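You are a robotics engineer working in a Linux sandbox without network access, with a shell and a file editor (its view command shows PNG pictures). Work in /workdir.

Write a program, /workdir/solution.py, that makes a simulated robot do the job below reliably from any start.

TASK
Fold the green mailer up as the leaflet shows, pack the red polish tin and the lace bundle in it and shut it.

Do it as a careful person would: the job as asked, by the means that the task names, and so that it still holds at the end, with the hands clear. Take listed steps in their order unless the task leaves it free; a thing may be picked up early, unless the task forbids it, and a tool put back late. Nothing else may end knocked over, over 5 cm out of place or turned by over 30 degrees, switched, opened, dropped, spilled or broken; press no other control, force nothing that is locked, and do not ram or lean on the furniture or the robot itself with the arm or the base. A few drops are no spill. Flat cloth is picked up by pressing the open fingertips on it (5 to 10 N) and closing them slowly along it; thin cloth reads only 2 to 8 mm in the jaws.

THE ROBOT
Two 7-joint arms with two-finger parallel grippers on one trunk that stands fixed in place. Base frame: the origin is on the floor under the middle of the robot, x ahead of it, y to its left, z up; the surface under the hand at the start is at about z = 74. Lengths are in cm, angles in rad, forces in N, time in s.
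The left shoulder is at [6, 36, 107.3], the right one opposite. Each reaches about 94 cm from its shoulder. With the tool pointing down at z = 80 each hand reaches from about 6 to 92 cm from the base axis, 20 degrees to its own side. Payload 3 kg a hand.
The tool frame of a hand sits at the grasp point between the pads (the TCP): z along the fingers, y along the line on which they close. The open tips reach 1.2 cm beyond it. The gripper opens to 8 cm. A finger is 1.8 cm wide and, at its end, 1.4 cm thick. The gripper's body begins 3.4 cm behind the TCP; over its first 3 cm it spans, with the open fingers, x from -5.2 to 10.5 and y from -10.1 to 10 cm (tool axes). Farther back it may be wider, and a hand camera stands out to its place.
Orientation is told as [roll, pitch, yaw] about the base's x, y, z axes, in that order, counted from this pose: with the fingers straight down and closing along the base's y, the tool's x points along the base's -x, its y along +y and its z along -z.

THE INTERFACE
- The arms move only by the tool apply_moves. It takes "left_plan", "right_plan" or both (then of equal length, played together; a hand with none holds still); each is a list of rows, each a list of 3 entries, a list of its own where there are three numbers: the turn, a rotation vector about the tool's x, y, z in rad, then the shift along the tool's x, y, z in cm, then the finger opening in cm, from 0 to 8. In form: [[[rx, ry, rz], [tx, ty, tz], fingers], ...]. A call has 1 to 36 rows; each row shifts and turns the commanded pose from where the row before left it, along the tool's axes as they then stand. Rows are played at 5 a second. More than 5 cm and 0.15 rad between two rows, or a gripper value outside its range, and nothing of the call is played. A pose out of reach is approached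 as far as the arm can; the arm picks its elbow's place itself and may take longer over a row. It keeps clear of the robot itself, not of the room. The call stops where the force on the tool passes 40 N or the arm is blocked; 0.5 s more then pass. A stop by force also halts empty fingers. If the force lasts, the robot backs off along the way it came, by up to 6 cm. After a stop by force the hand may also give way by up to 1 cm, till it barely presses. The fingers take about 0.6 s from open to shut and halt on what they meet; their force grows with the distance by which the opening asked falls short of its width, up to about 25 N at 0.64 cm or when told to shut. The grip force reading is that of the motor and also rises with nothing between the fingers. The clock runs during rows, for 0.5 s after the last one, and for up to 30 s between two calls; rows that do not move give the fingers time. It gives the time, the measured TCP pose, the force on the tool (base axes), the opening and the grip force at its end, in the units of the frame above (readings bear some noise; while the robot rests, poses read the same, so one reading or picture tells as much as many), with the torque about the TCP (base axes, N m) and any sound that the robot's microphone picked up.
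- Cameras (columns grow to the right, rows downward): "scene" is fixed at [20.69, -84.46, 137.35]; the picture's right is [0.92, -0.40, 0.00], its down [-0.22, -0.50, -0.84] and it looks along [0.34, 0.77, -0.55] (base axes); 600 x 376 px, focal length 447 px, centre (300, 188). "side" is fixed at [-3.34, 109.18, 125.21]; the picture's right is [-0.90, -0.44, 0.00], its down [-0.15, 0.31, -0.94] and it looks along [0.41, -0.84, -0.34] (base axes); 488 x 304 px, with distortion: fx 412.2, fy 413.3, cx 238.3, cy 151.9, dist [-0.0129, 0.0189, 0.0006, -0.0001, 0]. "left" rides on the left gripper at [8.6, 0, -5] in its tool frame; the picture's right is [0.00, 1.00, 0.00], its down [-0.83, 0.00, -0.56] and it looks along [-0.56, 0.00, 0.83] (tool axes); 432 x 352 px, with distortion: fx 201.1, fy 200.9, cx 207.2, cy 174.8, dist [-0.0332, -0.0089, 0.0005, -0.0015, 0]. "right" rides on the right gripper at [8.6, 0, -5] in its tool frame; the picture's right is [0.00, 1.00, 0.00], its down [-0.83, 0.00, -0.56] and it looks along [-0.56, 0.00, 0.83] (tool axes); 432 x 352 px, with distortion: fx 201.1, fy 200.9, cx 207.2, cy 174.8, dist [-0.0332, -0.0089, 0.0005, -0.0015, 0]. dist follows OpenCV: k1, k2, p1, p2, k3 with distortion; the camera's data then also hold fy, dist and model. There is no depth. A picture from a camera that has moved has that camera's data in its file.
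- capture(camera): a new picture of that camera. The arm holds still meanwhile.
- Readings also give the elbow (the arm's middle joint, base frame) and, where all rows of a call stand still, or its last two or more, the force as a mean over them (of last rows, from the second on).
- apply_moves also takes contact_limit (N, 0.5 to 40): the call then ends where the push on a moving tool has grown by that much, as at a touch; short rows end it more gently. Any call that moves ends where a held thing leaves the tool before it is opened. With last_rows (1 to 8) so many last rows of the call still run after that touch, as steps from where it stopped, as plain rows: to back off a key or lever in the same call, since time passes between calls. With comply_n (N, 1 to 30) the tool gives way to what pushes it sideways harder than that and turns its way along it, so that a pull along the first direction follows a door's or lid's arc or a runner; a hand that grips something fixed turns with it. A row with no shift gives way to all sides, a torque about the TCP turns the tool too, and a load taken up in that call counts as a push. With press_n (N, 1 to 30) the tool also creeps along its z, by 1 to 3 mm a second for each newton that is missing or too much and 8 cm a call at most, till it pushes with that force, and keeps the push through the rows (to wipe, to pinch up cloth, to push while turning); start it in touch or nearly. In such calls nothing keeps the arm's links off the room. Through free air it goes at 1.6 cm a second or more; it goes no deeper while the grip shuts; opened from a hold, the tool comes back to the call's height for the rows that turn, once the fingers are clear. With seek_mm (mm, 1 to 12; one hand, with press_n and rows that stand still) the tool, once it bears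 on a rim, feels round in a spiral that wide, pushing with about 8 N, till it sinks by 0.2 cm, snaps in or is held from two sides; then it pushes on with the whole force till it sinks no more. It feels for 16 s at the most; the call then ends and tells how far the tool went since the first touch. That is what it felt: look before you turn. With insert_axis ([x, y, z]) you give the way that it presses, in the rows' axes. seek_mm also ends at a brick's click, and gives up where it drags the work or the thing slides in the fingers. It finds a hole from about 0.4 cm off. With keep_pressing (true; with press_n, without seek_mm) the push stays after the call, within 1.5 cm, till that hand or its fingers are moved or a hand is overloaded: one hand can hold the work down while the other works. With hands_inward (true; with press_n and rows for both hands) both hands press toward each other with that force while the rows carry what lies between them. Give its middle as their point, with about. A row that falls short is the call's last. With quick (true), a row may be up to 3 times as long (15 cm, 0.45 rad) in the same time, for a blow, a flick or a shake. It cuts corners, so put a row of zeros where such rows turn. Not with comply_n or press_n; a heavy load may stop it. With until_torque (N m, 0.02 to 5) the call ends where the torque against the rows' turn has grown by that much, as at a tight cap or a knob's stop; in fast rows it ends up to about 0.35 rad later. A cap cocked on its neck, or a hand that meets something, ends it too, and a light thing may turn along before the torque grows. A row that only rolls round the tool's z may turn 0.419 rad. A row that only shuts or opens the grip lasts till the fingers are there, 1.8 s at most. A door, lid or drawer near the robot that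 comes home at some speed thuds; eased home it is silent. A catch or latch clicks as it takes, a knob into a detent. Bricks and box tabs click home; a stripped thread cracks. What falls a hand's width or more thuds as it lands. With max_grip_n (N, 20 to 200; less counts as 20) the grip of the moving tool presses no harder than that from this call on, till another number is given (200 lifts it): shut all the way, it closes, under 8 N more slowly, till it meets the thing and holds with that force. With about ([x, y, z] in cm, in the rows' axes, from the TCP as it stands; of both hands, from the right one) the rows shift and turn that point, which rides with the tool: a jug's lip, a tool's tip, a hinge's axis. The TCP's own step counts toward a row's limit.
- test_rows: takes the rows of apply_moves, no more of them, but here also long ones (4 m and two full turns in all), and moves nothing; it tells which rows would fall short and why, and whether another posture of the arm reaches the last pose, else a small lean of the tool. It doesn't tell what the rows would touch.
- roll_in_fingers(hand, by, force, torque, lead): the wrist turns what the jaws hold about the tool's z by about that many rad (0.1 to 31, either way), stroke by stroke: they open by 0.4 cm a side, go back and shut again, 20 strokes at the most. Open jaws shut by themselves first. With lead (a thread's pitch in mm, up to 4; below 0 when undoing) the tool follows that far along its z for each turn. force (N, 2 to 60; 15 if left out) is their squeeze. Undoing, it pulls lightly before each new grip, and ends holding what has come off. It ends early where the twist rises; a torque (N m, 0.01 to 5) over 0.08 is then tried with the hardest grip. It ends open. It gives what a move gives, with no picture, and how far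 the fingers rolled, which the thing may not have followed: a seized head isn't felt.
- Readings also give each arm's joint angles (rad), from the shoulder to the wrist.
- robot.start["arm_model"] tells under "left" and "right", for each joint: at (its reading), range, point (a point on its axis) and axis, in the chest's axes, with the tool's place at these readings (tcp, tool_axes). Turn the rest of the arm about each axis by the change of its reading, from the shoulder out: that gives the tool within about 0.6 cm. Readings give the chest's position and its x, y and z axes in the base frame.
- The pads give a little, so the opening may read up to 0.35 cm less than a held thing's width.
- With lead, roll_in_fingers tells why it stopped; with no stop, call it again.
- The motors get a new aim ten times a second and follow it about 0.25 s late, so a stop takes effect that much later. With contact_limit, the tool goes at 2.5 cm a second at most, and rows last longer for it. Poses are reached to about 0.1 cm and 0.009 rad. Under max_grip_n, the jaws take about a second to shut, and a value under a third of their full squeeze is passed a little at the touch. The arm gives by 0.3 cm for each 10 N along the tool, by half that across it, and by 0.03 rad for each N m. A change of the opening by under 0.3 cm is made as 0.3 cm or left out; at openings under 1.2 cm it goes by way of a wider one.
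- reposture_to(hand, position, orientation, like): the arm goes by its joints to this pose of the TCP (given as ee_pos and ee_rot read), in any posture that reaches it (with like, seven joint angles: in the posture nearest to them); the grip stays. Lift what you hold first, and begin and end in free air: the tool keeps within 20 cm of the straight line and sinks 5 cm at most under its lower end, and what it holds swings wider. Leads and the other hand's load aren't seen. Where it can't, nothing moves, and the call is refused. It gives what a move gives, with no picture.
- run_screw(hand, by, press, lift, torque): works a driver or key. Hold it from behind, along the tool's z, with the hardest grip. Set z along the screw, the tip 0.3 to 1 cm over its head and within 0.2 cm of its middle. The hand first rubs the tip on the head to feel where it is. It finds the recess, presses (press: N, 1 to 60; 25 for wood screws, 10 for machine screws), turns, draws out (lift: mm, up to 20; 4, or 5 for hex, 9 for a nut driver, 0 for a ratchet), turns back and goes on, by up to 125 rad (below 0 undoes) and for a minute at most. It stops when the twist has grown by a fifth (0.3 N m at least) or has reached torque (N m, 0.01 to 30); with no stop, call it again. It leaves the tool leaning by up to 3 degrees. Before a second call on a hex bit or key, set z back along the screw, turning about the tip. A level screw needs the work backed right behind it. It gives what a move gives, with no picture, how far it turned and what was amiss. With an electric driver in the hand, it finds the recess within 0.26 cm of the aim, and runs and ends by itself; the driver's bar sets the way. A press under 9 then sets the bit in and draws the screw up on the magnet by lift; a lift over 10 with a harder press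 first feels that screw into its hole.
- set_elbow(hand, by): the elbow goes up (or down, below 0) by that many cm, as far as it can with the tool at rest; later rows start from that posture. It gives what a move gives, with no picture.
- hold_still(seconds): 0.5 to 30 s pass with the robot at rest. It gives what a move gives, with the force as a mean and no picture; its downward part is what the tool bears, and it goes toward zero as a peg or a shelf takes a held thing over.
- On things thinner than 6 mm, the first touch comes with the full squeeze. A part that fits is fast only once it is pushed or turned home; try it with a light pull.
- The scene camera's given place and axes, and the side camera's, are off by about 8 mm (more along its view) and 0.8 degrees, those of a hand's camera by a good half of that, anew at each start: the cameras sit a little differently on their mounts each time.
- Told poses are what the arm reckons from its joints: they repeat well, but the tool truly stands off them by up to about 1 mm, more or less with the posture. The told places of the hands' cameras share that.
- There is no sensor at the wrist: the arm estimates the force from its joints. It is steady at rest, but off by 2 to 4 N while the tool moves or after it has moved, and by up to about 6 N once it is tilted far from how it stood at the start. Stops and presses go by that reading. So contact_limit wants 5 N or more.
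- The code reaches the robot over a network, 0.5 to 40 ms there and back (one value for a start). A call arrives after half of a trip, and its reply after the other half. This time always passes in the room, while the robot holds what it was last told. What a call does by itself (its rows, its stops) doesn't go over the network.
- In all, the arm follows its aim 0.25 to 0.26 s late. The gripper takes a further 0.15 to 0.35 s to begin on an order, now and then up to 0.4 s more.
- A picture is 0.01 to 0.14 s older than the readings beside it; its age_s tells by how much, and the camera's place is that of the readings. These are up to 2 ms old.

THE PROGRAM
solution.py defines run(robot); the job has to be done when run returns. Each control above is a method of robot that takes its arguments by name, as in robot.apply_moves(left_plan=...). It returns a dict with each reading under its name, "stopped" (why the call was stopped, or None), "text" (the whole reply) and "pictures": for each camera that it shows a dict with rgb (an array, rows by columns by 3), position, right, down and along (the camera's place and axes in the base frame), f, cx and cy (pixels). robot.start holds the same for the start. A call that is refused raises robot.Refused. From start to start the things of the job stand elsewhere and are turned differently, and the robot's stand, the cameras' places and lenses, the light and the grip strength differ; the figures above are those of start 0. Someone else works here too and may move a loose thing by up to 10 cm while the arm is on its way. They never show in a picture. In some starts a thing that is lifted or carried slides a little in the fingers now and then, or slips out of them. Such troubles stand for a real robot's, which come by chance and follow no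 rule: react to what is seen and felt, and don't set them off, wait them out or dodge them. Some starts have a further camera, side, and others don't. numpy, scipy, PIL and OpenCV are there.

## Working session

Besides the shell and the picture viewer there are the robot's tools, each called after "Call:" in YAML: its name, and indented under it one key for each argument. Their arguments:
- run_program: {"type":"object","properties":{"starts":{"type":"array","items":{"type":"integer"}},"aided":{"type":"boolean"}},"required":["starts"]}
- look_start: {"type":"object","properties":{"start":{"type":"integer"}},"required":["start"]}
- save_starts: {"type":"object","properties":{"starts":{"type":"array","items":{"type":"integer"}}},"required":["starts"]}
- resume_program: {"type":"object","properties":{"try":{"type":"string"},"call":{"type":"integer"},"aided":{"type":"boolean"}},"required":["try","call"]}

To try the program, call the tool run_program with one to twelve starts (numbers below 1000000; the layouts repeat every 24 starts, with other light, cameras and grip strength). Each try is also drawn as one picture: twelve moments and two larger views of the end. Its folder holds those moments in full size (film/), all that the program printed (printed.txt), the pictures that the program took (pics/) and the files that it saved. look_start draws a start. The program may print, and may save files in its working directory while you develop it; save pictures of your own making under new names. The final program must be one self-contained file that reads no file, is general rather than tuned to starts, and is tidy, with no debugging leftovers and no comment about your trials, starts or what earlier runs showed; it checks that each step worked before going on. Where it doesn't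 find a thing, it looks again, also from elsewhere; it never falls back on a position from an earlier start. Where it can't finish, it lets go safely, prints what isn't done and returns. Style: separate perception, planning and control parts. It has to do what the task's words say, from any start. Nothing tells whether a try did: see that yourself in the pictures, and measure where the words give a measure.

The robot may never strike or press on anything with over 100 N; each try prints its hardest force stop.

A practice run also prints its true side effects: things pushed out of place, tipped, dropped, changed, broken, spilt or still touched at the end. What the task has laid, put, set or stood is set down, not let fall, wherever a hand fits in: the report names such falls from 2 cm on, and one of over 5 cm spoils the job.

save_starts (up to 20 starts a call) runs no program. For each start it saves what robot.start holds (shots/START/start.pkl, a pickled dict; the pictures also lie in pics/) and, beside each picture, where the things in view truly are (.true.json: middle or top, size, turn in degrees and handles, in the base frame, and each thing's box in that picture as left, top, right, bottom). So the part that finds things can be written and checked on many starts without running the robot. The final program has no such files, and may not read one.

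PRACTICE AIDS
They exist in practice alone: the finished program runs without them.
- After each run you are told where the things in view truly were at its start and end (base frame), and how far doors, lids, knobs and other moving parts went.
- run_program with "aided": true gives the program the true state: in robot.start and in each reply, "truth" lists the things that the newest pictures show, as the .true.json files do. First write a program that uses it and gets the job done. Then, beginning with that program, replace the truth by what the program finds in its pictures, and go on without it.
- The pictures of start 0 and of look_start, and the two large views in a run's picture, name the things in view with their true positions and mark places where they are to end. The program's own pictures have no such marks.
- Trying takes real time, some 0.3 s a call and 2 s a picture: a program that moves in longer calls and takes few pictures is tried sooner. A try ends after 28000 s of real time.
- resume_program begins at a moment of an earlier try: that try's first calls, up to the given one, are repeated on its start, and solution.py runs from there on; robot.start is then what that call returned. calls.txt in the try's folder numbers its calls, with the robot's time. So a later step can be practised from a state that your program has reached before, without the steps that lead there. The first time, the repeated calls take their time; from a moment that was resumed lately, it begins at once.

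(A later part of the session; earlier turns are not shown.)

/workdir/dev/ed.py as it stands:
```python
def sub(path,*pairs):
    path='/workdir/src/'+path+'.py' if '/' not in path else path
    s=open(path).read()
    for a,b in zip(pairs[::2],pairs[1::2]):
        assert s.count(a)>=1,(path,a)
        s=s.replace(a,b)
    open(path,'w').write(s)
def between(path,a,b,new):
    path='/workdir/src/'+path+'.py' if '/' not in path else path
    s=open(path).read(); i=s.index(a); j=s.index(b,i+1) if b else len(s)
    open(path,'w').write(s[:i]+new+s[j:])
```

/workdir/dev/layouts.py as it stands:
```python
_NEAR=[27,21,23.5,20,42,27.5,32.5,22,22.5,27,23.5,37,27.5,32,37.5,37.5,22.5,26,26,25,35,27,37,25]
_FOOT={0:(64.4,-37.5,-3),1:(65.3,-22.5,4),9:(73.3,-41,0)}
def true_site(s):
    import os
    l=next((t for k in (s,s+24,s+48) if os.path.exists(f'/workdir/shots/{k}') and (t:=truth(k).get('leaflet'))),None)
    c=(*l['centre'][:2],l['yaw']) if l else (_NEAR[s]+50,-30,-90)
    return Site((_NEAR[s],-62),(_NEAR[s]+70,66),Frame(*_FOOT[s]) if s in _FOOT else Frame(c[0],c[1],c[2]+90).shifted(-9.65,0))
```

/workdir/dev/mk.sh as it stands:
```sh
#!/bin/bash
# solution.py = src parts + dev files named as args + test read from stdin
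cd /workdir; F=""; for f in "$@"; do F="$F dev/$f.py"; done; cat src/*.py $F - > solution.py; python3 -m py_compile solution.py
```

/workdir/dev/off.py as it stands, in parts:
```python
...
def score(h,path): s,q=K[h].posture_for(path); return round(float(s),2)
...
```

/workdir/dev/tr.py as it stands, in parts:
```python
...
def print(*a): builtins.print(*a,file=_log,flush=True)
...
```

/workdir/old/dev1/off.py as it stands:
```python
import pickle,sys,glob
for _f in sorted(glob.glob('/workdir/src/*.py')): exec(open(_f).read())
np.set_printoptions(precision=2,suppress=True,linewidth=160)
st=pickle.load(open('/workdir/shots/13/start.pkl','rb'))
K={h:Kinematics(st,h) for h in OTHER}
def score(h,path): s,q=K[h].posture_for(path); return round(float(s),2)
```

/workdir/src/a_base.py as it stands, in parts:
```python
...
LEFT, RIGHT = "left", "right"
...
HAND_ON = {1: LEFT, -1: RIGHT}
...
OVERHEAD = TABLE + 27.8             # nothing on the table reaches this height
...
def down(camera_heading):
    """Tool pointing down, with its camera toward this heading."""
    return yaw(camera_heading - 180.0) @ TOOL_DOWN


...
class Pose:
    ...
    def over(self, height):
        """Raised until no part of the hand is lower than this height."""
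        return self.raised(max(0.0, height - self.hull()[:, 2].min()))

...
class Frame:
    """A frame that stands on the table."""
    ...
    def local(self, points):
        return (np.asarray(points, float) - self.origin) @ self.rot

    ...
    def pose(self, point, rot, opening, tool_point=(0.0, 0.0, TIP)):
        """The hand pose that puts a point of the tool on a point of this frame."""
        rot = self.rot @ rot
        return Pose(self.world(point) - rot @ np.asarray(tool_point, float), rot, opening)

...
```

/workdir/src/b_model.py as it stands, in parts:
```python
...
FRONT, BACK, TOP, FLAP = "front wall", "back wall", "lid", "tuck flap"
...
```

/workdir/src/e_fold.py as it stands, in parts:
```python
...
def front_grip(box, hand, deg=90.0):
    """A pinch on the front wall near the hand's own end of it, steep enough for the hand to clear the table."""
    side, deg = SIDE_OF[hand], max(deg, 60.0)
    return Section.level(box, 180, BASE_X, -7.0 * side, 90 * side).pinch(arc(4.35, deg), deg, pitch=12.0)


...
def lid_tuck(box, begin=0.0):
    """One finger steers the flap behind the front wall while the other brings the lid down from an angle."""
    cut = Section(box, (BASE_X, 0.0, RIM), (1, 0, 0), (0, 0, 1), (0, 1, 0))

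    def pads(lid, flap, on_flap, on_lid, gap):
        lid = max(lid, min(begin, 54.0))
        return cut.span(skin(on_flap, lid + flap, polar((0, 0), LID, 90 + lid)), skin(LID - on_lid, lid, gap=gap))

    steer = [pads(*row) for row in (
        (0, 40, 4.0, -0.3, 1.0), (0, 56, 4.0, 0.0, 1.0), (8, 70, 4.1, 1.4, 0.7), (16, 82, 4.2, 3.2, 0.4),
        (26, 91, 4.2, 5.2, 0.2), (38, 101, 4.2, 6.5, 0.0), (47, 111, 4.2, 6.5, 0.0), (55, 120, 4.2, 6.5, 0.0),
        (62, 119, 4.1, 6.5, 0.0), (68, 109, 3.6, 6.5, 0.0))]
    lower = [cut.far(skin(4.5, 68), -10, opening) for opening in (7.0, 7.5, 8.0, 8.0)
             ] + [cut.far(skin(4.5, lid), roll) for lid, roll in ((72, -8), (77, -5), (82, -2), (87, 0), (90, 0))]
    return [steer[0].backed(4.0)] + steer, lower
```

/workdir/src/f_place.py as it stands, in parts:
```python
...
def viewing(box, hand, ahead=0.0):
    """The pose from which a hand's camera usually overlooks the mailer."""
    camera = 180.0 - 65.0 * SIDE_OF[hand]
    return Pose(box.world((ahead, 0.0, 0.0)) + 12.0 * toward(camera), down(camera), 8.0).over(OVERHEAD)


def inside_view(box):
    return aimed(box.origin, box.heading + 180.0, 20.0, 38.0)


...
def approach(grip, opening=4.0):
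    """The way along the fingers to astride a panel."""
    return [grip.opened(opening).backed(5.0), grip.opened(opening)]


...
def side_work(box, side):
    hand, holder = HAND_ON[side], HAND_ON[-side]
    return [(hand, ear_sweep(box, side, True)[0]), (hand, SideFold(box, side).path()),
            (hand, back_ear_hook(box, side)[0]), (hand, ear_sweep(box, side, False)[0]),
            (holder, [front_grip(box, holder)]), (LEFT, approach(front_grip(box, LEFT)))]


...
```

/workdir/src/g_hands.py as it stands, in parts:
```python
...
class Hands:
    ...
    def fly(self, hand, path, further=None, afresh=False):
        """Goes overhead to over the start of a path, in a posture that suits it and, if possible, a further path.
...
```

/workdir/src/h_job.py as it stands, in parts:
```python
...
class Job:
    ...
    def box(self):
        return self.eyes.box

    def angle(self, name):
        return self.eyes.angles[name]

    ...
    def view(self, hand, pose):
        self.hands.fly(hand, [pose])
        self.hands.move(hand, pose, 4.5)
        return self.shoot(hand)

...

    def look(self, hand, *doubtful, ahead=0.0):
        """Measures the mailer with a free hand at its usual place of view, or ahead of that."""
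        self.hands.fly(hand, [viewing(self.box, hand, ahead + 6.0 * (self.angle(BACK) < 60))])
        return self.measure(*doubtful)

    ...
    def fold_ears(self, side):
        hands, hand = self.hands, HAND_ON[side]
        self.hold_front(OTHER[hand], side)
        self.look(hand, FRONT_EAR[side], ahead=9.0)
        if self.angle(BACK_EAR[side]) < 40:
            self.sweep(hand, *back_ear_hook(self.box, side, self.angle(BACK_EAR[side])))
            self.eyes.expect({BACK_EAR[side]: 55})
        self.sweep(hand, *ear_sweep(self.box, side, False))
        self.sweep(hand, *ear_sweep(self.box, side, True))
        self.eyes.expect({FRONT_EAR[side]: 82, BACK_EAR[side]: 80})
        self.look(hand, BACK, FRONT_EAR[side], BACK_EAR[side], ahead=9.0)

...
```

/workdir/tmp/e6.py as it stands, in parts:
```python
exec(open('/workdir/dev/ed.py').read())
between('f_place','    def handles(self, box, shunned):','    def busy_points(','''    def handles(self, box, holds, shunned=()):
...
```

```bash
cd /workdir && cat > tmp/e.py <<'E'
exec(open('/workdir/dev/ed.py').read())
sub('f_place','''def inside_view(box):''','''def ear_view(box, side):
    """From the side and well back, where an ear that is not folded in shows against the table."""
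    return box.pose((3.0, 11.0 * side, 0.0), down(90 * side), 8.0).over(OVERHEAD)


def inside_view(box):''')
sub('f_place','''            (holder, [front_grip(box, holder)]), (LEFT, approach(front_grip(box, LEFT)))]''',
'''            (hand, [ear_view(box, side)]), (holder, [front_grip(box, holder)]), (LEFT, approach(front_grip(box, LEFT)))]''')
sub('h_job','''    def look(self, hand, *doubtful, ahead=0.0):
        """Measures the mailer with a free hand at its usual place of view, or ahead of that."""
        self.hands.fly(hand, [viewing(self.box, hand, ahead + 6.0 * (self.angle(BACK) < 60))])
''','''    def look(self, hand, *doubtful, pose=None):
        """Measures the mailer with a free hand at a pose, or at its usual place of view."""
        self.hands.fly(hand, [pose or viewing(self.box, hand, 6.0 * (self.angle(BACK) < 60))])
''')
sub('h_job','FRONT_EAR[side], ahead=9.0)','FRONT_EAR[side], pose=ear_view(self.box, side))','BACK_EAR[side], ahead=9.0)','BACK_EAR[side], pose=ear_view(self.box, side))')
E
python3 tmp/e.py; cat > tmp/t.py <<'E'
exec(open('/workdir/dev/off.py').read())
for side in (1,-1):
    for b in ((53,8,2),(53,8,7),(47,8,-3),(50,26,-3),(56,8,2),(50,5,-3)):
        B=Frame(*b); print(side,b,score(HAND_ON[side],[ear_view(B,side)]),score(HAND_ON[side],[viewing(B,HAND_ON[side],9)]))
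for b in ((53,8,2),(50,23,-8),(53,29,-3),(47,-4,-13)):
    B=Frame(*b); print(b,score(LEFT,sum(lid_tuck(B),[])),score(LEFT,sum(lid_tuck(B,50),[])))
B=Frame(0,0,0)
for begin in (0,50):
  for p in sum(lid_tuck(B,begin),[]): print(B.local(p.p), round(np.degrees(np.arcsin(-p.rot[0,2]))), round(p.opening,1))
E
OMP_NUM_THREADS=1 python3 tmp/t.py; cat tmp/plan.py
```

```text
1 (53, 8, 2) 0.84 0.77
1 (53, 8, 7) 0.89 0.77
1 (47, 8, -3) 0.95 0.94
1 (50, 26, -3) 0.95 0.95
1 (56, 8, 2) 0.77 0.74
1 (50, 5, -3) 0.88 0.85
-1 (53, 8, 2) 0.75 0.74
-1 (53, 8, 7) 0.73 0.73
-1 (47, 8, -3) 0.78 0.79
-1 (50, 26, -3) 0.54 0.52
-1 (56, 8, 2) 0.69 0.68
-1 (50, 5, -3) 0.78 0.8
(53, 8, 2) 0.4 0.72
(50, 23, -8) 0.27 0.49
(53, 29, -3) 0.34 0.59
(47, -4, -13) 0.18 0.58
[ 8.23  0.   23.22] 38 4.6
[ 5.74  0.   20.09] 38 4.6
[ 5.18  0.   19.66] 28 5.0
[ 3.15  0.   18.27] 24 5.5
[ 1.73  0.   16.41] 24 6.1
[ 0.71  0.   14.27] 23 7.0
[-0.15  0.   12.2 ] 16 7.3
[-0.71  0.   11.05] 4 6.6
[-1.    0.   10.05] -5 6.0
[-1.41  0.    9.27] -11 6.0
[-1.89  0.    8.79] -11 6.5
[-2.12  0.    8.85] -10 7.0
[-2.37  0.    8.81] -10 7.5
[-2.61  0.    8.76] -10 8.0
[-2.61  0.    8.76] -10 8.0
[-2.71  0.    8.61] -8 8.0
[-2.79  0.    8.46] -5 8.0
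[-2.82  0.    8.28] -2 8.0
[-2.84  0.    8.04] 0 8.0
[-2.85  0.    7.8 ] 0 8.0
[-5.54  0.   19.21] -12 4.6
[-4.74  0.   15.29] -12 4.6
[-4.77  0.   14.58] -22 5.0
[-4.12  0.   13.56] -18 5.5
[-3.17  0.   12.52] -10 6.1
[-2.05  0.   11.58] -1 7.0
[-1.22  0.   10.87] 4 7.3
[-0.94  0.   10.71] 1 6.6
[-1.    0.   10.05] -5 6.0
[-1.41  0.    9.27] -11 6.0
[-1.89  0.    8.79] -11 6.5
[-2.12  0.    8.85] -10 7.0
[-2.37  0.    8.81] -10 7.5
[-2.61  0.    8.76] -10 8.0
[-2.61  0.    8.76] -10 8.0
[-2.71  0.    8.61] -8 8.0
[-2.79  0.    8.46] -5 8.0
[-2.82  0.    8.28] -2 8.0
[-2.84  0.    8.04] 0 8.0
[-2.85  0.    7.8 ] 0 8.0
exec(open('/workdir/dev/off.py').read()); exec(open('/workdir/dev/layouts.py').read())
from multiprocessing import Pool
fs=lambda f:'(%.0f,%.0f,%.0f)'%(*f.origin[:2],f.heading)
def f(s):
    t=time.time(); T=truth(s); m=T['green mailer']; box=Frame(*m['centre'][:2],wrap(m['yaw']+90)); P=Planner(K,true_site(s)); out='%d %s'%(s,fs(box)); places={}; p=box
    try:
        for stg in STAGES:
            q=p; p=places[stg]=P.place(stg,p); out+=(' %s:%s'%(str(stg)[:2],fs(p)) if p is not q else '')+('[%.2f]'%e if (e:=P.ease(STAGES[stg][0](p)))<.25 else '')
        b=box; t1=time.time(); first=None
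        for k in range(7):
            way,r=P.next_haul(b,places['stroke'],{},[]); out+=' %s%d/%d/%d>%s'%(*way,fs(r[-1]) if r[-1].distance(places['stroke'])>.1 else ''); first=first or ([b]+r,way); b=r[-1]
            if b.distance(places['stroke'])<.1 and way[:3]==(RIGHT,-1,180): break
        out+=' {%.0fs}'%(time.time()-t1)
        del places['closing']; busy=P.busy_points(first[0],places,{BACK:0},first[1])
        for n in ('red polish tin','lace bundle'):
            c=np.array(T[n]['centre']); nm=TIN if 'tin' in n else LACE; pl=Frame(*c[:2],180 if nm==TIN else 180+wrap(2*(T[n]['yaw']-180))/2)
            if np.linalg.norm(busy-c[:2],axis=1).min()<RADIUS[nm]+2.5: spot=P.parking(nm,pl,busy,places['packing'],footprint(box,{},8)); out+=' ->(%.0f,%.0f)%.2f'%(*spot[:2],P.transfer(nm,pl,lambda h,g:parking_way(spot,g),False)[0]); pl=Frame(*spot[:2],pl.heading)
            o=OFFSET[nm]; out+=' %.2f%s'%P.transfer(nm,pl,lambda h,g:packing_way(places['packing'],nm,SIDE_OF[h],g,o),True)[:2]
    except Failure as e: out+=' FAIL '+str(e)
    return out+' %.0fs'%(time.time()-t)
with Pool() as P:
    for r in P.imap(f,[int(a) for a in sys.argv[1:]] or range(24)): print(r.replace("'",'').replace('right','R').replace('left','L').replace(', ',','))
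```

```bash
cd /workdir && sed -i 's/(0, 40, 4.0, -0.3, 1.0)/(0, 45, 4.0, -0.3, 1.0)/' src/e_fold.py && dev/mk.sh tr <<< "TRIES=4"
```

```text
(no output)
```

Call:
run_program:
  starts: [24,43,79,85,74,75,76,77,78,80,82,84]
  aided: true

```text
start 24: the program ran to its end; ended at 1003 s after 570 calls; force stops 0; side effects: none; picture: runs/091_start24/film.png
truly, at the start (base frame, cm): green mailer middle [45.2, 10.8, 74.1], turned -72.0 degrees; red polish tin middle [51.6, 37.5, 75.0], turned 73.0 degrees; green mailer inside top [45.5, 11.0, 74.3], turned -72.0 degrees; lace bundle middle [63.2, -5.1, 74.8], turned -134.0 degrees; green mailer right front ear middle [40.7, -3.3, 74.1], turned to -0.0 degrees (shut 90.0, open 0.0); green mailer left inner wall middle [38.9, 29.7, 74.1], turned to 0.0 degrees (shut 90.0, open 0.0); green mailer left back ear middle [49.6, 24.9, 74.1], turned to 0.0 degrees (shut 90.0, open 0.0); green mailer right outer wall middle [49.3, -1.5, 74.1], turned to -0.0 degrees (shut 90.0, open 0.0); green mailer right wall top middle [50.3, -4.8, 74.1], turned to 0.0 degrees (shut 90.0, open 0.0); green mailer left lid wing middle [58.3, 26.8, 74.1], turned to 0.0 degrees (shut 90.0, open 0.0); green mailer left wall top middle [40.0, 26.5, 74.1], turned to 0.0 degrees (shut 90.0, open 0.0); green mailer right inner wall middle [51.4, -8.1, 74.1], turned to 0.0 degrees (shut 90.0, open 0.0); green mailer front wall middle [36.8, 8.1, 74.1], turned to 0.0 degrees (shut 90.0, open 0.0); green mailer left outer wall middle [41.1, 23.2, 74.1], turned to -0.0 degrees (shut 90.0, open 0.0); green mailer right back ear middle [57.2, 2.2, 74.1], turned to 0.0 degrees (shut 90.0, open 0.0); green mailer back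 wall middle [53.5, 13.6, 74.1], turned to -0.0 degrees (shut 90.0, open 0.0)
truly, at the end (base frame, cm): green mailer middle [49.6, 22.9, 74.1], turned -97.0 degrees; red polish tin middle [48.7, 26.5, 75.3], turned 67.0 degrees; green mailer inside top [50.0, 22.8, 74.3], turned -97.0 degrees; lace bundle middle [49.5, 19.7, 75.1], turned -157.0 degrees; green mailer left wall top middle [50.7, 32.3, 80.5], turned to 87.1 degrees (shut 90.0, open 0.0); green mailer left lid wing middle [50.7, 31.4, 77.9], turned to 91.9 degrees (shut 90.0, open 0.0); green mailer left front ear middle [47.6, 32.7, 77.2], turned to 89.5 degrees (shut 90.0, open 0.0); green mailer left outer wall middle [50.8, 32.7, 77.3], turned to 89.6 degrees (shut 90.0, open 0.0); green mailer left inner wall middle [50.7, 32.0, 77.4], turned to 92.3 degrees (shut 90.0, open 0.0); green mailer left back ear middle [53.8, 32.0, 77.1], turned to 89.5 degrees (shut 90.0, open 0.0); green mailer lid middle [49.6, 22.9, 80.2], turned to 91.3 degrees (shut 90.0, open 0.0); green mailer front wall middle [43.9, 23.6, 77.3], turned to 89.2 degrees (shut 90.0, open 0.0); green mailer tuck flap middle [44.2, 23.5, 77.2], turned to 88.3 degrees (shut 90.0, open 0.0); green mailer back wall middle [55.1, 22.2, 77.3], turned to 91.1 degrees (shut 90.0, open 0.0); green mailer right wall top middle [48.4, 13.4, 80.5], turned to 86.6 degrees (shut 90.0, open 0.0); leaflet middle [74.2, -37.9, 87.3], turned -93.0 degrees
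truly, parts that move: green mailer right front ear turns from 90 (shut) to 0 (open) degrees: -0 at the start, -1.6 to 161.3 on the way, 89.5 at the end; green mailer left inner wall turns from 90 (shut) to 0 (open) degrees: 0 at the start, -0.2 to 129.6 on the way, 92.3 at the end; green mailer left back ear turns from 90 (shut) to 0 (open) degrees: 0 at the start, -67.4 to 153.2 on the way, 89.5 at the end; green mailer right outer wall turns from 90 (shut) to 0 (open) degrees: -0 at the start, -0.9 to 90.5 on the way, 89.6 at the end; green mailer right wall top turns from 90 (shut) to 0 (open) degrees: 0 at the start, -0.2 to 89.8 on the way, 86.6 at the end; green mailer left lid wing turns from 90 (shut) to 0 (open) degrees: 0 at the start, 0 to 172 on the way, 91.9 at the end; green mailer left wall top turns from 90 (shut) to 0 (open) degrees: 0 at the start, -0.2 to 90.1 on the way, 87.1 at the end; green mailer right inner wall turns from 90 (shut) to 0 (open) degrees: 0 at the start, 0 to 134.3 on the way, 92.7 at the end

start 43: the program ran to its end; ended at 1004 s after 581 calls; force stops 0; side effects: none; picture: runs/091_start43/film.png
truly, at the start (base frame, cm): green mailer middle [45.0, -11.1, 74.1], turned 31.0 degrees; red polish tin middle [44.2, 27.6, 75.0], turned -130.0 degrees; green mailer inside top [44.8, -10.7, 74.3], turned 31.0 degrees; lace bundle middle [53.5, -33.6, 74.8], turned -28.0 degrees; green mailer right lid wing middle [45.5, 9.6, 74.1], turned to 0.0 degrees (shut 90.0, open 0.0); green mailer right back ear middle [50.9, 2.6, 74.1], turned to 0.0 degrees (shut 90.0, open 0.0); green mailer front wall middle [49.5, -18.6, 74.1], turned to 0.0 degrees (shut 90.0, open 0.0); green mailer left front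 ear middle [39.2, -24.7, 74.1], turned to -0.0 degrees (shut 90.0, open 0.0); green mailer lid middle [36.0, 3.9, 74.1], turned to -0.0 degrees (shut 90.0, open 0.0); green mailer back wall middle [40.5, -3.5, 74.1], turned to -0.0 degrees (shut 90.0, open 0.0); green mailer right outer wall middle [56.2, -4.4, 74.1], turned to -0.0 degrees (shut 90.0, open 0.0); green mailer right wall top middle [59.2, -2.6, 74.1], turned to 0.0 degrees (shut 90.0, open 0.0); green mailer right inner wall middle [62.1, -0.8, 74.1], turned to 0.0 degrees (shut 90.0, open 0.0); green mailer tuck flap middle [31.8, 11.0, 74.1], turned to -0.0 degrees (shut 90.0, open 0.0); green mailer right front ear middle [59.8, -12.3, 74.1], turned to -0.0 degrees (shut 90.0, open 0.0); leaflet middle [79.2, -44.9, 87.3], turned -108.0 degrees
truly, at the end (base frame, cm): green mailer middle [52.4, 10.6, 74.1], turned -87.0 degrees; red polish tin middle [50.8, 14.0, 75.3], turned -126.0 degrees; green mailer inside top [52.8, 10.7, 74.3], turned -87.0 degrees; lace bundle middle [52.8, 7.6, 75.1], turned 32.0 degrees; green mailer left wall top middle [52.0, 20.2, 80.5], turned to 86.6 degrees (shut 90.0, open 0.0); green mailer left outer wall middle [52.0, 20.5, 77.3], turned to 89.6 degrees (shut 90.0, open 0.0); green mailer left front ear middle [48.8, 20.0, 77.2], turned to 89.5 degrees (shut 90.0, open 0.0); green mailer left lid wing middle [52.1, 19.3, 77.9], turned to 91.6 degrees (shut 90.0, open 0.0); green mailer left inner wall middle [52.0, 19.8, 77.4], turned to 92.8 degrees (shut 90.0, open 0.0); green mailer left back ear middle [55.1, 20.3, 77.1], turned to 89.5 degrees (shut 90.0, open 0.0); green mailer lid middle [52.4, 10.6, 80.2], turned to 91.2 degrees (shut 90.0, open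 0.0)
truly, parts that move: green mailer right lid wing turns from 90 (shut) to 0 (open) degrees: 0 at the start, 0 to 172 on the way, 92 at the end; green mailer right back ear turns from 90 (shut) to 0 (open) degrees: 0 at the start, -59.9 to 164.2 on the way, 89.5 at the end; green mailer front wall turns from 90 (shut) to 0 (open) degrees: 0 at the start, 0 to 90 on the way, 89.2 at the end; green mailer left front ear turns from 90 (shut) to 0 (open) degrees: -0 at the start, -0 to 161.7 on the way, 89.5 at the end; green mailer lid turns from 90 (shut) to 0 (open) degrees: -0 at the start, -0.6 to 91.2 on the way, 91.2 at the end; green mailer back wall turns from 90 (shut) to 0 (open) degrees: -0 at the start, -0.4 to 158.4 on the way, 91.2 at the end; green mailer right outer wall turns from 90 (shut) to 0 (open) degrees: -0 at the start, -10.3 to 90.5 on the way, 89.6 at the end; green mailer right wall top turns from 90 (shut) to 0 (open) degrees: 0 at the start, -1.4 to 89.2 on the way, 85.5 at the end

start 79: the program ran to its end; ended at 1037 s after 602 calls; force stops 1, the hardest at 40 N; side effects: none; picture: runs/091_start79/film.png
truly, at the start (base frame, cm): green mailer middle [51.4, -6.1, 74.1], turned -106.0 degrees; red polish tin middle [32.7, 30.9, 75.0], turned -167.0 degrees; green mailer inside top [51.8, -6.3, 74.3], turned -106.0 degrees; lace bundle middle [31.3, -23.5, 74.8], turned -19.0 degrees; green mailer right inner wall middle [45.9, -25.3, 74.1], turned to 0.0 degrees (shut 90.0, open 0.0); green mailer right wall top middle [46.8, -22.0, 74.1], turned to 0.0 degrees (shut 90.0, open 0.0); green mailer right outer wall middle [47.8, -18.6, 74.1], turned to -0.0 degrees (shut 90.0, open 0.0); green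 mailer right back ear middle [56.4, -20.1, 74.1], turned to 0.0 degrees (shut 90.0, open 0.0); green mailer right front ear middle [39.7, -15.2, 74.1], turned to -0.0 degrees (shut 90.0, open 0.0); green mailer right lid wing middle [65.1, -21.6, 74.1], turned to 0.0 degrees (shut 90.0, open 0.0); green mailer back wall middle [59.9, -8.6, 74.1], turned to -0.0 degrees (shut 90.0, open 0.0); green mailer left inner wall middle [57.0, 13.0, 74.1], turned to 0.0 degrees (shut 90.0, open 0.0); green mailer front wall middle [43.0, -3.7, 74.1], turned to 0.0 degrees (shut 90.0, open 0.0); leaflet middle [72.3, -48.1, 87.3], turned -106.0 degrees; green mailer left wall top middle [56.0, 9.7, 74.1], turned to 0.0 degrees (shut 90.0, open 0.0); green mailer lid middle [68.2, -11.0, 74.1], turned to -0.0 degrees (shut 90.0, open 0.0)
truly, at the end (base frame, cm): green mailer middle [50.2, 10.5, 74.1], turned -93.0 degrees; red polish tin middle [48.7, 14.0, 75.3], turned -79.0 degrees; green mailer inside top [50.6, 10.4, 74.3], turned -93.0 degrees; lace bundle middle [50.3, 7.1, 75.1], turned -155.0 degrees; green mailer left wall top middle [50.7, 20.0, 80.5], turned to 87.3 degrees (shut 90.0, open 0.0); green mailer left front ear middle [47.5, 20.1, 77.2], turned to 89.5 degrees (shut 90.0, open 0.0); green mailer left outer wall middle [50.7, 20.3, 77.3], turned to 89.6 degrees (shut 90.0, open 0.0); green mailer left lid wing middle [50.7, 19.1, 77.9], turned to 92.1 degrees (shut 90.0, open 0.0); green mailer left inner wall middle [50.6, 19.6, 77.4], turned to 92.0 degrees (shut 90.0, open 0.0); green mailer left back ear middle [53.7, 19.8, 77.1], turned to 89.5 degrees (shut 90.0, open 0.0); leaflet middle [72.3, -48.1, 87.3], turned -106.0 degrees; green mailer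 lid middle [50.2, 10.5, 80.2], turned to 91.5 degrees (shut 90.0, open 0.0)
truly, parts that move: green mailer right inner wall turns from 90 (shut) to 0 (open) degrees: 0 at the start, 0 to 132.8 on the way, 93.5 at the end; green mailer right wall top turns from 90 (shut) to 0 (open) degrees: 0 at the start, -0.1 to 89.8 on the way, 85.8 at the end; green mailer right outer wall turns from 90 (shut) to 0 (open) degrees: -0 at the start, -11.4 to 90.5 on the way, 89.6 at the end; green mailer right back ear turns from 90 (shut) to 0 (open) degrees: 0 at the start, -59.6 to 159.5 on the way, 89.5 at the end; green mailer right front ear turns from 90 (shut) to 0 (open) degrees: -0 at the start, -0 to 162.8 on the way, 89.5 at the end; green mailer right lid wing turns from 90 (shut) to 0 (open) degrees: 0 at the start, 0 to 172 on the way, 94.6 at the end; green mailer back wall turns from 90 (shut) to 0 (open) degrees: -0 at the start, -0.3 to 158.2 on the way, 90.9 at the end; green mailer left inner wall turns from 90 (shut) to 0 (open) degrees: 0 at the start, -0.4 to 123.6 on the way, 92 at the end

start 85: the program ran to its end; ended at 1019 s after 609 calls; force stops 1, the hardest at 40 N; side effects: none; picture: runs/091_start85/film.png
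truly, at the start (base frame, cm): green mailer middle [51.3, 9.3, 74.1], turned -83.0 degrees; red polish tin middle [58.0, 37.8, 75.0], turned -47.0 degrees; green mailer inside top [51.7, 9.4, 74.3], turned -83.0 degrees; lace bundle middle [46.5, -24.9, 74.8], turned -71.0 degrees; green mailer left inner wall middle [48.8, 29.1, 74.1], turned to 0.0 degrees (shut 90.0, open 0.0); green mailer left wall top middle [49.2, 25.7, 74.1], turned to 0.0 degrees (shut 90.0, open 0.0); green mailer left outer wall middle [49.7, 22.2, 74.1], turned to -0.0 degrees (shut 90.0, open 0.0); green mailer right lid wing middle [70.0, 0.5, 74.1], turned to 0.0 degrees (shut 90.0, open 0.0); green mailer right back ear middle [61.3, -1.5, 74.1], turned to 0.0 degrees (shut 90.0, open 0.0); green mailer left back ear middle [58.4, 22.3, 74.1], turned to 0.0 degrees (shut 90.0, open 0.0); green mailer right inner wall middle [53.7, -10.4, 74.1], turned to 0.0 degrees (shut 90.0, open 0.0); green mailer left front ear middle [41.2, 20.2, 74.1], turned to -0.0 degrees (shut 90.0, open 0.0); green mailer right wall top middle [53.3, -7.0, 74.1], turned to 0.0 degrees (shut 90.0, open 0.0); leaflet middle [84.8, -32.5, 87.3], turned -77.0 degrees; green mailer right outer wall middle [52.8, -3.6, 74.1], turned to -0.0 degrees (shut 90.0, open 0.0); green mailer left lid wing middle [67.3, 22.4, 74.1], turned to 0.0 degrees (shut 90.0, open 0.0)
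truly, at the end (base frame, cm): green mailer middle [49.7, 11.1, 74.1], turned -98.0 degrees; red polish tin middle [48.9, 14.7, 75.3], turned -99.0 degrees; green mailer inside top [50.0, 11.0, 74.3], turned -98.0 degrees; lace bundle middle [49.5, 8.1, 75.1], turned -159.0 degrees; green mailer left wall top middle [51.0, 20.5, 80.5], turned to 87.4 degrees (shut 90.0, open 0.0); green mailer left front ear middle [47.8, 21.0, 77.2], turned to 89.5 degrees (shut 90.0, open 0.0); green mailer left outer wall middle [51.0, 20.9, 77.3], turned to 89.6 degrees (shut 90.0, open 0.0); green mailer left lid wing middle [51.0, 19.7, 77.9], turned to 91.1 degrees (shut 90.0, open 0.0); green mailer left inner wall middle [50.9, 20.2, 77.4], turned to 92.0 degrees (shut 90.0, open 0.0); green mailer left back ear middle [54.0, 20.1, 77.1], turned to 89.5 degrees (shut 90.0, open 0.0); green mailer lid middle [49.7, 11.1, 80.2], turned to 91.5 degrees (shut 90.0, open 0.0); green mailer front wall middle [44.0, 11.9, 77.3], turned to 89.3 degrees (shut 90.0, open 0.0); green mailer tuck flap middle [44.3, 11.8, 77.2], turned to 88.1 degrees (shut 90.0, open 0.0)
truly, parts that move: green mailer left inner wall turns from 90 (shut) to 0 (open) degrees: 0 at the start, -0.1 to 125.8 on the way, 92 at the end; green mailer left wall top turns from 90 (shut) to 0 (open) degrees: 0 at the start, -0.1 to 90.2 on the way, 87.4 at the end; green mailer left outer wall turns from 90 (shut) to 0 (open) degrees: -0 at the start, -1.5 to 90.5 on the way, 89.6 at the end; green mailer right lid wing turns from 90 (shut) to 0 (open) degrees: 0 at the start, 0 to 172 on the way, 91.9 at the end; green mailer right back ear turns from 90 (shut) to 0 (open) degrees: 0 at the start, -61.3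 to 163.5 on the way, 89.5 at the end; green mailer left back ear turns from 90 (shut) to 0 (open) degrees: 0 at the start, -61.3 to 154.3 on the way, 89.5 at the end; green mailer right inner wall turns from 90 (shut) to 0 (open) degrees: 0 at the start, 0 to 133.3 on the way, 94.3 at the end; green mailer left front ear turns from 90 (shut) to 0 (open) degrees: -0 at the start, -0 to 160 on the way, 89.5 at the end

start 74: the program ran to its end; ended at 1090 s after 622 calls; force stops 0; side effects: none; picture: runs/091_start74/film.png
truly, at the start (base frame, cm): green mailer middle [37.9, -9.0, 74.1], turned -70.0 degrees; red polish tin middle [40.4, 20.0, 75.0], turned -69.0 degrees; green mailer inside top [38.3, -8.9, 74.3], turned -70.0 degrees; lace bundle middle [43.0, -40.2, 74.8], turned -10.0 degrees; green mailer right inner wall middle [44.7, -27.8, 74.1], turned to 0.0 degrees (shut 90.0, open 0.0); green mailer right wall top middle [43.5, -24.5, 74.1], turned to 0.0 degrees (shut 90.0, open 0.0); green mailer right outer wall middle [42.3, -21.3, 74.1], turned to -0.0 degrees (shut 90.0, open 0.0); green mailer right back ear middle [50.1, -17.4, 74.1], turned to 0.0 degrees (shut 90.0, open 0.0); leaflet middle [72.3, -36.6, 87.3], turned -109.0 degrees; green mailer left lid wing middle [50.6, 7.3, 74.1], turned to 0.0 degrees (shut 90.0, open 0.0); green mailer right front ear middle [33.8, -23.3, 74.1], turned to -0.0 degrees (shut 90.0, open 0.0); green mailer right lid wing middle [58.1, -13.5, 74.1], turned to 0.0 degrees (shut 90.0, open 0.0); green mailer left back ear middle [42.0, 5.2, 74.1], turned to 0.0 degrees (shut 90.0, open 0.0); green mailer lid middle [54.3, -3.1, 74.1], turned to -0.0 degrees (shut 90.0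, open 0.0); green mailer tuck flap middle [62.1, -0.3, 74.1], turned to -0.0 degrees (shut 90.0, open 0.0); green mailer back wall middle [46.2, -6.0, 74.1], turned to -0.0 degrees (shut 90.0, open 0.0)
truly, at the end (base frame, cm): green mailer middle [55.0, 15.8, 74.1], turned -110.0 degrees; red polish tin middle [54.7, 20.3, 75.3], turned -88.0 degrees; green mailer inside top [55.4, 15.6, 74.3], turned -110.0 degrees; lace bundle middle [54.1, 12.2, 75.1], turned -172.0 degrees; green mailer tuck flap middle [49.2, 17.9, 86.1], turned to 49.0 degrees (shut 90.0, open 0.0); green mailer left lid wing middle [57.7, 24.0, 81.7], turned to 92.0 degrees (shut 90.0, open 0.0); green mailer left wall top middle [58.3, 24.7, 80.5], turned to 87.3 degrees (shut 90.0, open 0.0); green mailer left front ear middle [55.4, 25.8, 77.1], turned to 89.5 degrees (shut 90.0, open 0.0); green mailer lid middle [56.0, 15.4, 83.6], turned to 53.7 degrees (shut 90.0, open 0.0); green mailer left outer wall middle [58.4, 25.0, 77.3], turned to 89.6 degrees (shut 90.0, open 0.0); green mailer left inner wall middle [58.2, 24.3, 77.4], turned to 92.0 degrees (shut 90.0, open 0.0); leaflet middle [72.3, -36.6, 87.3], turned -109.0 degrees; green mailer left back ear middle [61.2, 23.6, 77.1], turned to 89.5 degrees (shut 90.0, open 0.0); green mailer front wall middle [49.8, 17.7, 77.3], turned to 90.9 degrees (shut 90.0, open 0.0); green mailer right lid wing middle [51.7, 7.8, 81.7], turned to 92.2 degrees (shut 90.0, open 0.0)
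truly, parts that move: green mailer right inner wall turns from 90 (shut) to 0 (open) degrees: 0 at the start, 0 to 129.2 on the way, 92.5 at the end; green mailer right wall top turns from 90 (shut) to 0 (open) degrees: 0 at the start, -0.2 to 90.1 on the way, 86.9 at the end; green mailer right outer wall turns from 90 (shut) to 0 (open) degrees: -0 at the start, -7.4 to 90.5 on the way, 89.6 at the end; green mailer right back ear turns from 90 (shut) to 0 (open) degrees: 0 at the start, -62.8 to 163.6 on the way, 89.5 at the end; green mailer left lid wing turns from 90 (shut) to 0 (open) degrees: 0 at the start, 0 to 172 on the way, 92 at the end; green mailer right front ear turns from 90 (shut) to 0 (open) degrees: -0 at the start, -0 to 159.8 on the way, 89.5 at the end; green mailer right lid wing turns from 90 (shut) to 0 (open) degrees: 0 at the start, 0 to 172 on the way, 92.2 at the end; green mailer left back ear turns from 90 (shut) to 0 (open) degrees: 0 at the start, -62.8 to 151.7 on the way, 89.5 at the end

start 75: the program ran to its end; ended at 1051 s after 625 calls; force stops 1, the hardest at 40 N; side effects: none; picture: runs/091_start75/film.png
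truly, at the start (base frame, cm): green mailer middle [48.9, 0.7, 74.1], turned -105.0 degrees; red polish tin middle [37.0, 31.4, 75.0], turned 76.0 degrees; green mailer inside top [49.3, 0.6, 74.3], turned -105.0 degrees; lace bundle middle [39.7, -38.5, 74.8], turned 166.0 degrees; green mailer left inner wall middle [54.2, 19.9, 74.1], turned to 0.0 degrees (shut 90.0, open 0.0); green mailer left wall top middle [53.3, 16.6, 74.1], turned to 0.0 degrees (shut 90.0, open 0.0); green mailer right inner wall middle [43.7, -18.5, 74.1], turned to 0.0 degrees (shut 90.0, open 0.0); green mailer left outer wall middle [52.3, 13.3, 74.1], turned to -0.0 degrees (shut 90.0, open 0.0); green mailer right wall top middle [44.6, -15.2, 74.1], turned to 0.0 degrees (shut 90.0, open 0.0); green mailer right back ear middle [54.1, -13.1, 74.1], turned to 0.0 degrees (shut 90.0, open 0.0); green mailer left back ear middle [60.4, 10.0, 74.1], turned to 0.0 degrees (shut 90.0, open 0.0); green mailer right outer wall middle [45.5, -11.8, 74.1], turned to -0.0 degrees (shut 90.0, open 0.0); green mailer left front ear middle [43.7, 14.6, 74.1], turned to -0.0 degrees (shut 90.0, open 0.0); green mailer right lid wing middle [62.9, -14.5, 74.1], turned to 0.0 degrees (shut 90.0, open 0.0); leaflet middle [76.3, -37.6, 87.3], turned -89.0 degrees; green mailer left lid wing middle [68.7, 6.8, 74.1], turned to 0.0 degrees (shut 90.0, open 0.0)
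truly, at the end (base frame, cm): green mailer middle [49.5, 17.2, 74.1], turned -107.0 degrees; red polish tin middle [49.1, 21.0, 75.3], turned 15.0 degrees; green mailer inside top [49.9, 17.1, 74.3], turned -107.0 degrees; lace bundle middle [48.7, 14.1, 75.1], turned 13.0 degrees; green mailer left wall top middle [52.3, 26.3, 80.5], turned to 87.0 degrees (shut 90.0, open 0.0); green mailer left front ear middle [49.3, 27.2, 77.2], turned to 89.5 degrees (shut 90.0, open 0.0); green mailer left lid wing middle [52.1, 25.4, 77.9], turned to 92.3 degrees (shut 90.0, open 0.0); green mailer left outer wall middle [52.4, 26.6, 77.3], turned to 89.6 degrees (shut 90.0, open 0.0); green mailer left inner wall middle [52.2, 25.9, 77.4], turned to 92.3 degrees (shut 90.0, open 0.0); green mailer left back ear middle [55.2, 25.4, 77.1], turned to 89.5 degrees (shut 90.0, open 0.0); green mailer lid middle [49.5, 17.2, 80.2], turned to 91.3 degrees (shut 90.0, open 0.0); green mailer front wall middle [44.1, 18.9, 77.3], turned to 89.3 degrees (shut 90.0, open 0.0); green mailer tuck flap middle [44.3, 18.8, 77.2], turned to 88.3 degrees (shut 90.0, open 0.0); leaflet middle [76.3, -37.6, 87.3], turned -89.0 degrees; green mailer back wall middle [54.8, 15.5, 77.3], turned to 91.1 degrees (shut 90.0, open 0.0)
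truly, parts that move: green mailer left inner wall turns from 90 (shut) to 0 (open) degrees: 0 at the start, 0 to 123.5 on the way, 92.3 at the end; green mailer left wall top turns from 90 (shut) to 0 (open) degrees: 0 at the start, 0 to 90.2 on the way, 87 at the end; green mailer right inner wall turns from 90 (shut) to 0 (open) degrees: 0 at the start, 0 to 133.1 on the way, 93.2 at the end; green mailer left outer wall turns from 90 (shut) to 0 (open) degrees: -0 at the start, -1.9 to 90.5 on the way, 89.6 at the end; green mailer right wall top turns from 90 (shut) to 0 (open) degrees: 0 at the start, -0.2 to 89.8 on the way, 86.1 at the end; green mailer right back ear turns from 90 (shut) to 0 (open) degrees: 0 at the start, -62.2 to 160.6 on the way, 89.5 at the end; green mailer left back ear turns from 90 (shut) to 0 (open) degrees: 0 at the start, -62.2 to 150.2 on the way, 89.5 at the end; green mailer right outer wall turns from 90 (shut) to 0 (open) degrees: -0 at the start, -3.1 to 90.5 on the way, 89.6 at the end

start 76: the program ran to its end; ended at 950 s after 545 calls; force stops 0; side effects: none; picture: runs/091_start76/film.png
truly, at the start (base frame, cm): green mailer middle [58.8, 7.1, 74.1], turned -69.0 degrees; red polish tin middle [69.5, 38.4, 75.0], turned 158.0 degrees; green mailer inside top [59.1, 7.3, 74.3], turned -69.0 degrees; lace bundle middle [57.2, -29.5, 74.8], turned -106.0 degrees; green mailer left front ear middle [46.4, 15.3, 74.1], turned to -0.0 degrees (shut 90.0, open 0.0); green mailer left wall top middle [53.0, 22.6, 74.1], turned to 0.0 degrees (shut 90.0, open 0.0); green mailer left outer wall middle [54.2, 19.3, 74.1], turned to -0.0 degrees (shut 90.0, open 0.0); green mailer left inner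 wall middle [51.8, 25.8, 74.1], turned to 0.0 degrees (shut 90.0, open 0.0); green mailer left back ear middle [62.7, 21.4, 74.1], turned to 0.0 degrees (shut 90.0, open 0.0); green mailer front wall middle [50.5, 4.1, 74.1], turned to 0.0 degrees (shut 90.0, open 0.0); green mailer right front ear middle [54.9, -7.1, 74.1], turned to -0.0 degrees (shut 90.0, open 0.0); green mailer right wall top middle [64.5, -8.3, 74.1], turned to 0.0 degrees (shut 90.0, open 0.0); green mailer right inner wall middle [65.7, -11.5, 74.1], turned to 0.0 degrees (shut 90.0, open 0.0); green mailer right outer wall middle [63.3, -5.0, 74.1], turned to -0.0 degrees (shut 90.0, open 0.0); green mailer back wall middle [67.0, 10.2, 74.1], turned to -0.0 degrees (shut 90.0, open 0.0); green mailer left lid wing middle [71.3, 23.6, 74.1], turned to 0.0 degrees (shut 90.0, open 0.0)
truly, at the end (base frame, cm): green mailer middle [55.4, 8.1, 74.1], turned -87.0 degrees; red polish tin middle [53.9, 11.6, 75.3], turned 161.0 degrees; green mailer inside top [55.8, 8.1, 74.3], turned -87.0 degrees; lace bundle middle [55.9, 4.9, 75.1], turned -149.0 degrees; green mailer left wall top middle [54.9, 17.6, 80.5], turned to 86.8 degrees (shut 90.0, open 0.0); green mailer left front ear middle [51.8, 17.4, 77.2], turned to 89.5 degrees (shut 90.0, open 0.0); green mailer left outer wall middle [54.9, 17.9, 77.3], turned to 89.6 degrees (shut 90.0, open 0.0); green mailer left lid wing middle [55.1, 16.7, 77.9], turned to 92.5 degrees (shut 90.0, open 0.0); green mailer left inner wall middle [55.0, 17.2, 77.4], turned to 92.5 degrees (shut 90.0, open 0.0); green mailer left back ear middle [58.0, 17.7, 77.1], turned to 89.5 degrees (shut 90.0, open 0.0)
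truly, parts that move: green mailer left front ear turns from 90 (shut) to 0 (open) degrees: -0 at the start, -0 to 160.8 on the way, 89.5 at the end; green mailer left wall top turns from 90 (shut) to 0 (open) degrees: 0 at the start, 0 to 90 on the way, 86.8 at the end; green mailer left outer wall turns from 90 (shut) to 0 (open) degrees: -0 at the start, -1.8 to 90.5 on the way, 89.6 at the end; green mailer left inner wall turns from 90 (shut) to 0 (open) degrees: 0 at the start, 0 to 124.1 on the way, 92.5 at the end; green mailer left back ear turns from 90 (shut) to 0 (open) degrees: 0 at the start, -57.3 to 151.4 on the way, 89.5 at the end; green mailer front wall turns from 90 (shut) to 0 (open) degrees: 0 at the start, 0 to 90.1 on the way, 89.2 at the end; green mailer right front ear turns from 90 (shut) to 0 (open) degrees: -0 at the start, -1.7 to 161.4 on the way, 89.5 at the end; green mailer right wall top turns from 90 (shut) to 0 (open) degrees: 0 at the start, -1.5 to 90 on the way, 86.5 at the end

start 77: the program ran to its end; ended at 1054 s after 613 calls; force stops 0; side effects: none; picture: runs/091_start77/film.png
truly, at the start (base frame, cm): green mailer middle [41.1, -2.9, 74.1], turned -116.0 degrees; red polish tin middle [60.8, 14.4, 75.0], turned -146.0 degrees; green mailer inside top [41.5, -3.0, 74.3], turned -116.0 degrees; lace bundle middle [43.9, -31.8, 74.8], turned 168.0 degrees; green mailer left inner wall middle [49.9, 15.0, 74.1], turned to 0.0 degrees (shut 90.0, open 0.0); green mailer left wall top middle [48.4, 11.9, 74.1], turned to 0.0 degrees (shut 90.0, open 0.0); green mailer left back ear middle [54.2, 4.1, 74.1], turned to 0.0 degrees (shut 90.0, open 0.0); green mailer left outer wall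 middle [46.9, 8.8, 74.1], turned to -0.0 degrees (shut 90.0, open 0.0); green mailer left lid wing middle [61.7, -0.7, 74.1], turned to 0.0 degrees (shut 90.0, open 0.0); green mailer left front ear middle [38.7, 11.7, 74.1], turned to -0.0 degrees (shut 90.0, open 0.0); green mailer back wall middle [49.0, -6.8, 74.1], turned to -0.0 degrees (shut 90.0, open 0.0); green mailer lid middle [56.8, -10.6, 74.1], turned to -0.0 degrees (shut 90.0, open 0.0); green mailer front wall middle [33.3, 1.0, 74.1], turned to 0.0 degrees (shut 90.0, open 0.0); leaflet middle [84.5, -31.3, 87.3], turned -88.0 degrees; green mailer right lid wing middle [51.9, -20.5, 74.1], turned to 0.0 degrees (shut 90.0, open 0.0); green mailer tuck flap middle [64.2, -14.2, 74.1], turned to -0.0 degrees (shut 90.0, open 0.0)
truly, at the end (base frame, cm): green mailer middle [49.7, 10.9, 74.1], turned -98.0 degrees; red polish tin middle [48.7, 14.6, 75.3], turned 162.0 degrees; green mailer inside top [50.1, 10.8, 74.3], turned -98.0 degrees; lace bundle middle [49.4, 8.0, 75.1], turned -159.0 degrees; green mailer left wall top middle [51.0, 20.3, 80.5], turned to 87.2 degrees (shut 90.0, open 0.0); green mailer left front ear middle [47.8, 20.8, 77.2], turned to 89.5 degrees (shut 90.0, open 0.0); green mailer left outer wall middle [51.0, 20.7, 77.3], turned to 89.6 degrees (shut 90.0, open 0.0); green mailer left lid wing middle [51.0, 19.4, 77.9], turned to 92.1 degrees (shut 90.0, open 0.0); green mailer left inner wall middle [50.9, 20.0, 77.4], turned to 92.2 degrees (shut 90.0, open 0.0); green mailer left back ear middle [54.0, 19.9, 77.1], turned to 89.5 degrees (shut 90.0, open 0.0); green mailer lid middle [49.7, 10.9, 80.2], turned to 91.3 degrees (shut 90.0, open 0.0); green mailer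 front wall middle [44.1, 11.7, 77.3], turned to 89.3 degrees (shut 90.0, open 0.0); green mailer tuck flap middle [44.4, 11.6, 77.2], turned to 88.3 degrees (shut 90.0, open 0.0)
truly, parts that move: green mailer left inner wall turns from 90 (shut) to 0 (open) degrees: 0 at the start, 0 to 124.3 on the way, 92.2 at the end; green mailer left wall top turns from 90 (shut) to 0 (open) degrees: 0 at the start, 0 to 90.1 on the way, 87.2 at the end; green mailer left back ear turns from 90 (shut) to 0 (open) degrees: 0 at the start, -58.5 to 151.8 on the way, 89.5 at the end; green mailer left outer wall turns from 90 (shut) to 0 (open) degrees: -0 at the start, -0.9 to 90.5 on the way, 89.6 at the end; green mailer left lid wing turns from 90 (shut) to 0 (open) degrees: 0 at the start, 0 to 172 on the way, 92.1 at the end; green mailer left front ear turns from 90 (shut) to 0 (open) degrees: -0 at the start, -1.9 to 160.5 on the way, 89.5 at the end; green mailer back wall turns from 90 (shut) to 0 (open) degrees: -0 at the start, -0.4 to 157.9 on the way, 91.1 at the end; green mailer lid turns from 90 (shut) to 0 (open) degrees: -0 at the start, -0.8 to 91.3 on the way, 91.3 at the end

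start 78: the program ran to its end; ended at 1058 s after 637 calls; force stops 0; side effects: none; picture: runs/091_start78/film.png
truly, at the start (base frame, cm): green mailer middle [60.2, 6.4, 74.1], turned -107.0 degrees; red polish tin middle [39.2, 31.8, 75.0], turned 134.0 degrees; green mailer inside top [60.6, 6.3, 74.3], turned -107.0 degrees; lace bundle middle [63.4, -25.1, 74.8], turned -164.0 degrees; green mailer right inner wall middle [54.5, -12.6, 74.1], turned to 0.0 degrees (shut 90.0, open 0.0); green mailer right wall top middle [55.5, -9.4, 74.1], turned to 0.0 degrees (shut 90.0, open 0.0); green mailer right outer wall middle [56.5, -6.0, 74.1], turned to -0.0 degrees (shut 90.0, open 0.0); green mailer right back ear middle [65.1, -7.5, 74.1], turned to 0.0 degrees (shut 90.0, open 0.0); green mailer left front ear middle [55.4, 20.4, 74.1], turned to -0.0 degrees (shut 90.0, open 0.0); green mailer right front ear middle [48.5, -2.6, 74.1], turned to -0.0 degrees (shut 90.0, open 0.0); green mailer front wall middle [51.8, 9.0, 74.1], turned to 0.0 degrees (shut 90.0, open 0.0); green mailer right lid wing middle [73.8, -9.2, 74.1], turned to 0.0 degrees (shut 90.0, open 0.0); green mailer left wall top middle [65.0, 22.2, 74.1], turned to 0.0 degrees (shut 90.0, open 0.0); green mailer left outer wall middle [64.0, 18.9, 74.1], turned to -0.0 degrees (shut 90.0, open 0.0); green mailer left inner wall middle [65.9, 25.5, 74.1], turned to 0.0 degrees (shut 90.0, open 0.0); green mailer back wall middle [68.7, 3.9, 74.1], turned to -0.0 degrees (shut 90.0, open 0.0)
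truly, at the end (base frame, cm): green mailer middle [49.4, 11.1, 74.1], turned -92.0 degrees; red polish tin middle [48.2, 14.6, 75.3], turned 140.0 degrees; green mailer inside top [49.8, 11.1, 74.3], turned -92.0 degrees; lace bundle middle [49.5, 8.1, 75.1], turned -154.0 degrees; green mailer left wall top middle [49.7, 20.6, 80.5], turned to 87.2 degrees (shut 90.0, open 0.0); green mailer left outer wall middle [49.8, 21.0, 77.3], turned to 89.6 degrees (shut 90.0, open 0.0); green mailer left front ear middle [46.6, 20.7, 77.2], turned to 89.5 degrees (shut 90.0, open 0.0); green mailer left lid wing middle [49.8, 19.7, 77.9], turned to 92.3 degrees (shut 90.0, open 0.0); green mailer left inner wall middle [49.7, 20.3, 77.4], turned to 92.2 degrees (shut 90.0, open 0.0); green mailer left back ear middle [52.8, 20.5, 77.1], turned to 89.5 degrees (shut 90.0, open 0.0); green mailer lid middle [49.4, 11.1, 80.2], turned to 91.3 degrees (shut 90.0, open 0.0); green mailer front wall middle [43.7, 11.3, 77.3], turned to 89.2 degrees (shut 90.0, open 0.0); green mailer tuck flap middle [44.0, 11.3, 77.2], turned to 88.3 degrees (shut 90.0, open 0.0)
truly, parts that move: green mailer right inner wall turns from 90 (shut) to 0 (open) degrees: 0 at the start, 0 to 131.1 on the way, 94.3 at the end; green mailer right wall top turns from 90 (shut) to 0 (open) degrees: 0 at the start, -0.8 to 89.1 on the way, 85 at the end; green mailer right outer wall turns from 90 (shut) to 0 (open) degrees: -0 at the start, -0.1 to 90.5 on the way, 89.6 at the end; green mailer right back ear turns from 90 (shut) to 0 (open) degrees: 0 at the start, -59.8 to 159.5 on the way, 89.5 at the end; green mailer left front ear turns from 90 (shut) to 0 (open) degrees: -0 at the start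, -0 to 162 on the way, 89.5 at the end; green mailer right front ear turns from 90 (shut) to 0 (open) degrees: -0 at the start, -2.2 to 166.8 on the way, 89.5 at the end; green mailer front wall turns from 90 (shut) to 0 (open) degrees: 0 at the start, 0 to 90 on the way, 89.2 at the end; green mailer right lid wing turns from 90 (shut) to 0 (open) degrees: 0 at the start, -0.4 to 172 on the way, 92.1 at the end

start 80: the program ran to its end; ended at 1074 s after 632 calls; force stops 0; side effects: none; picture: runs/091_start80/film.png
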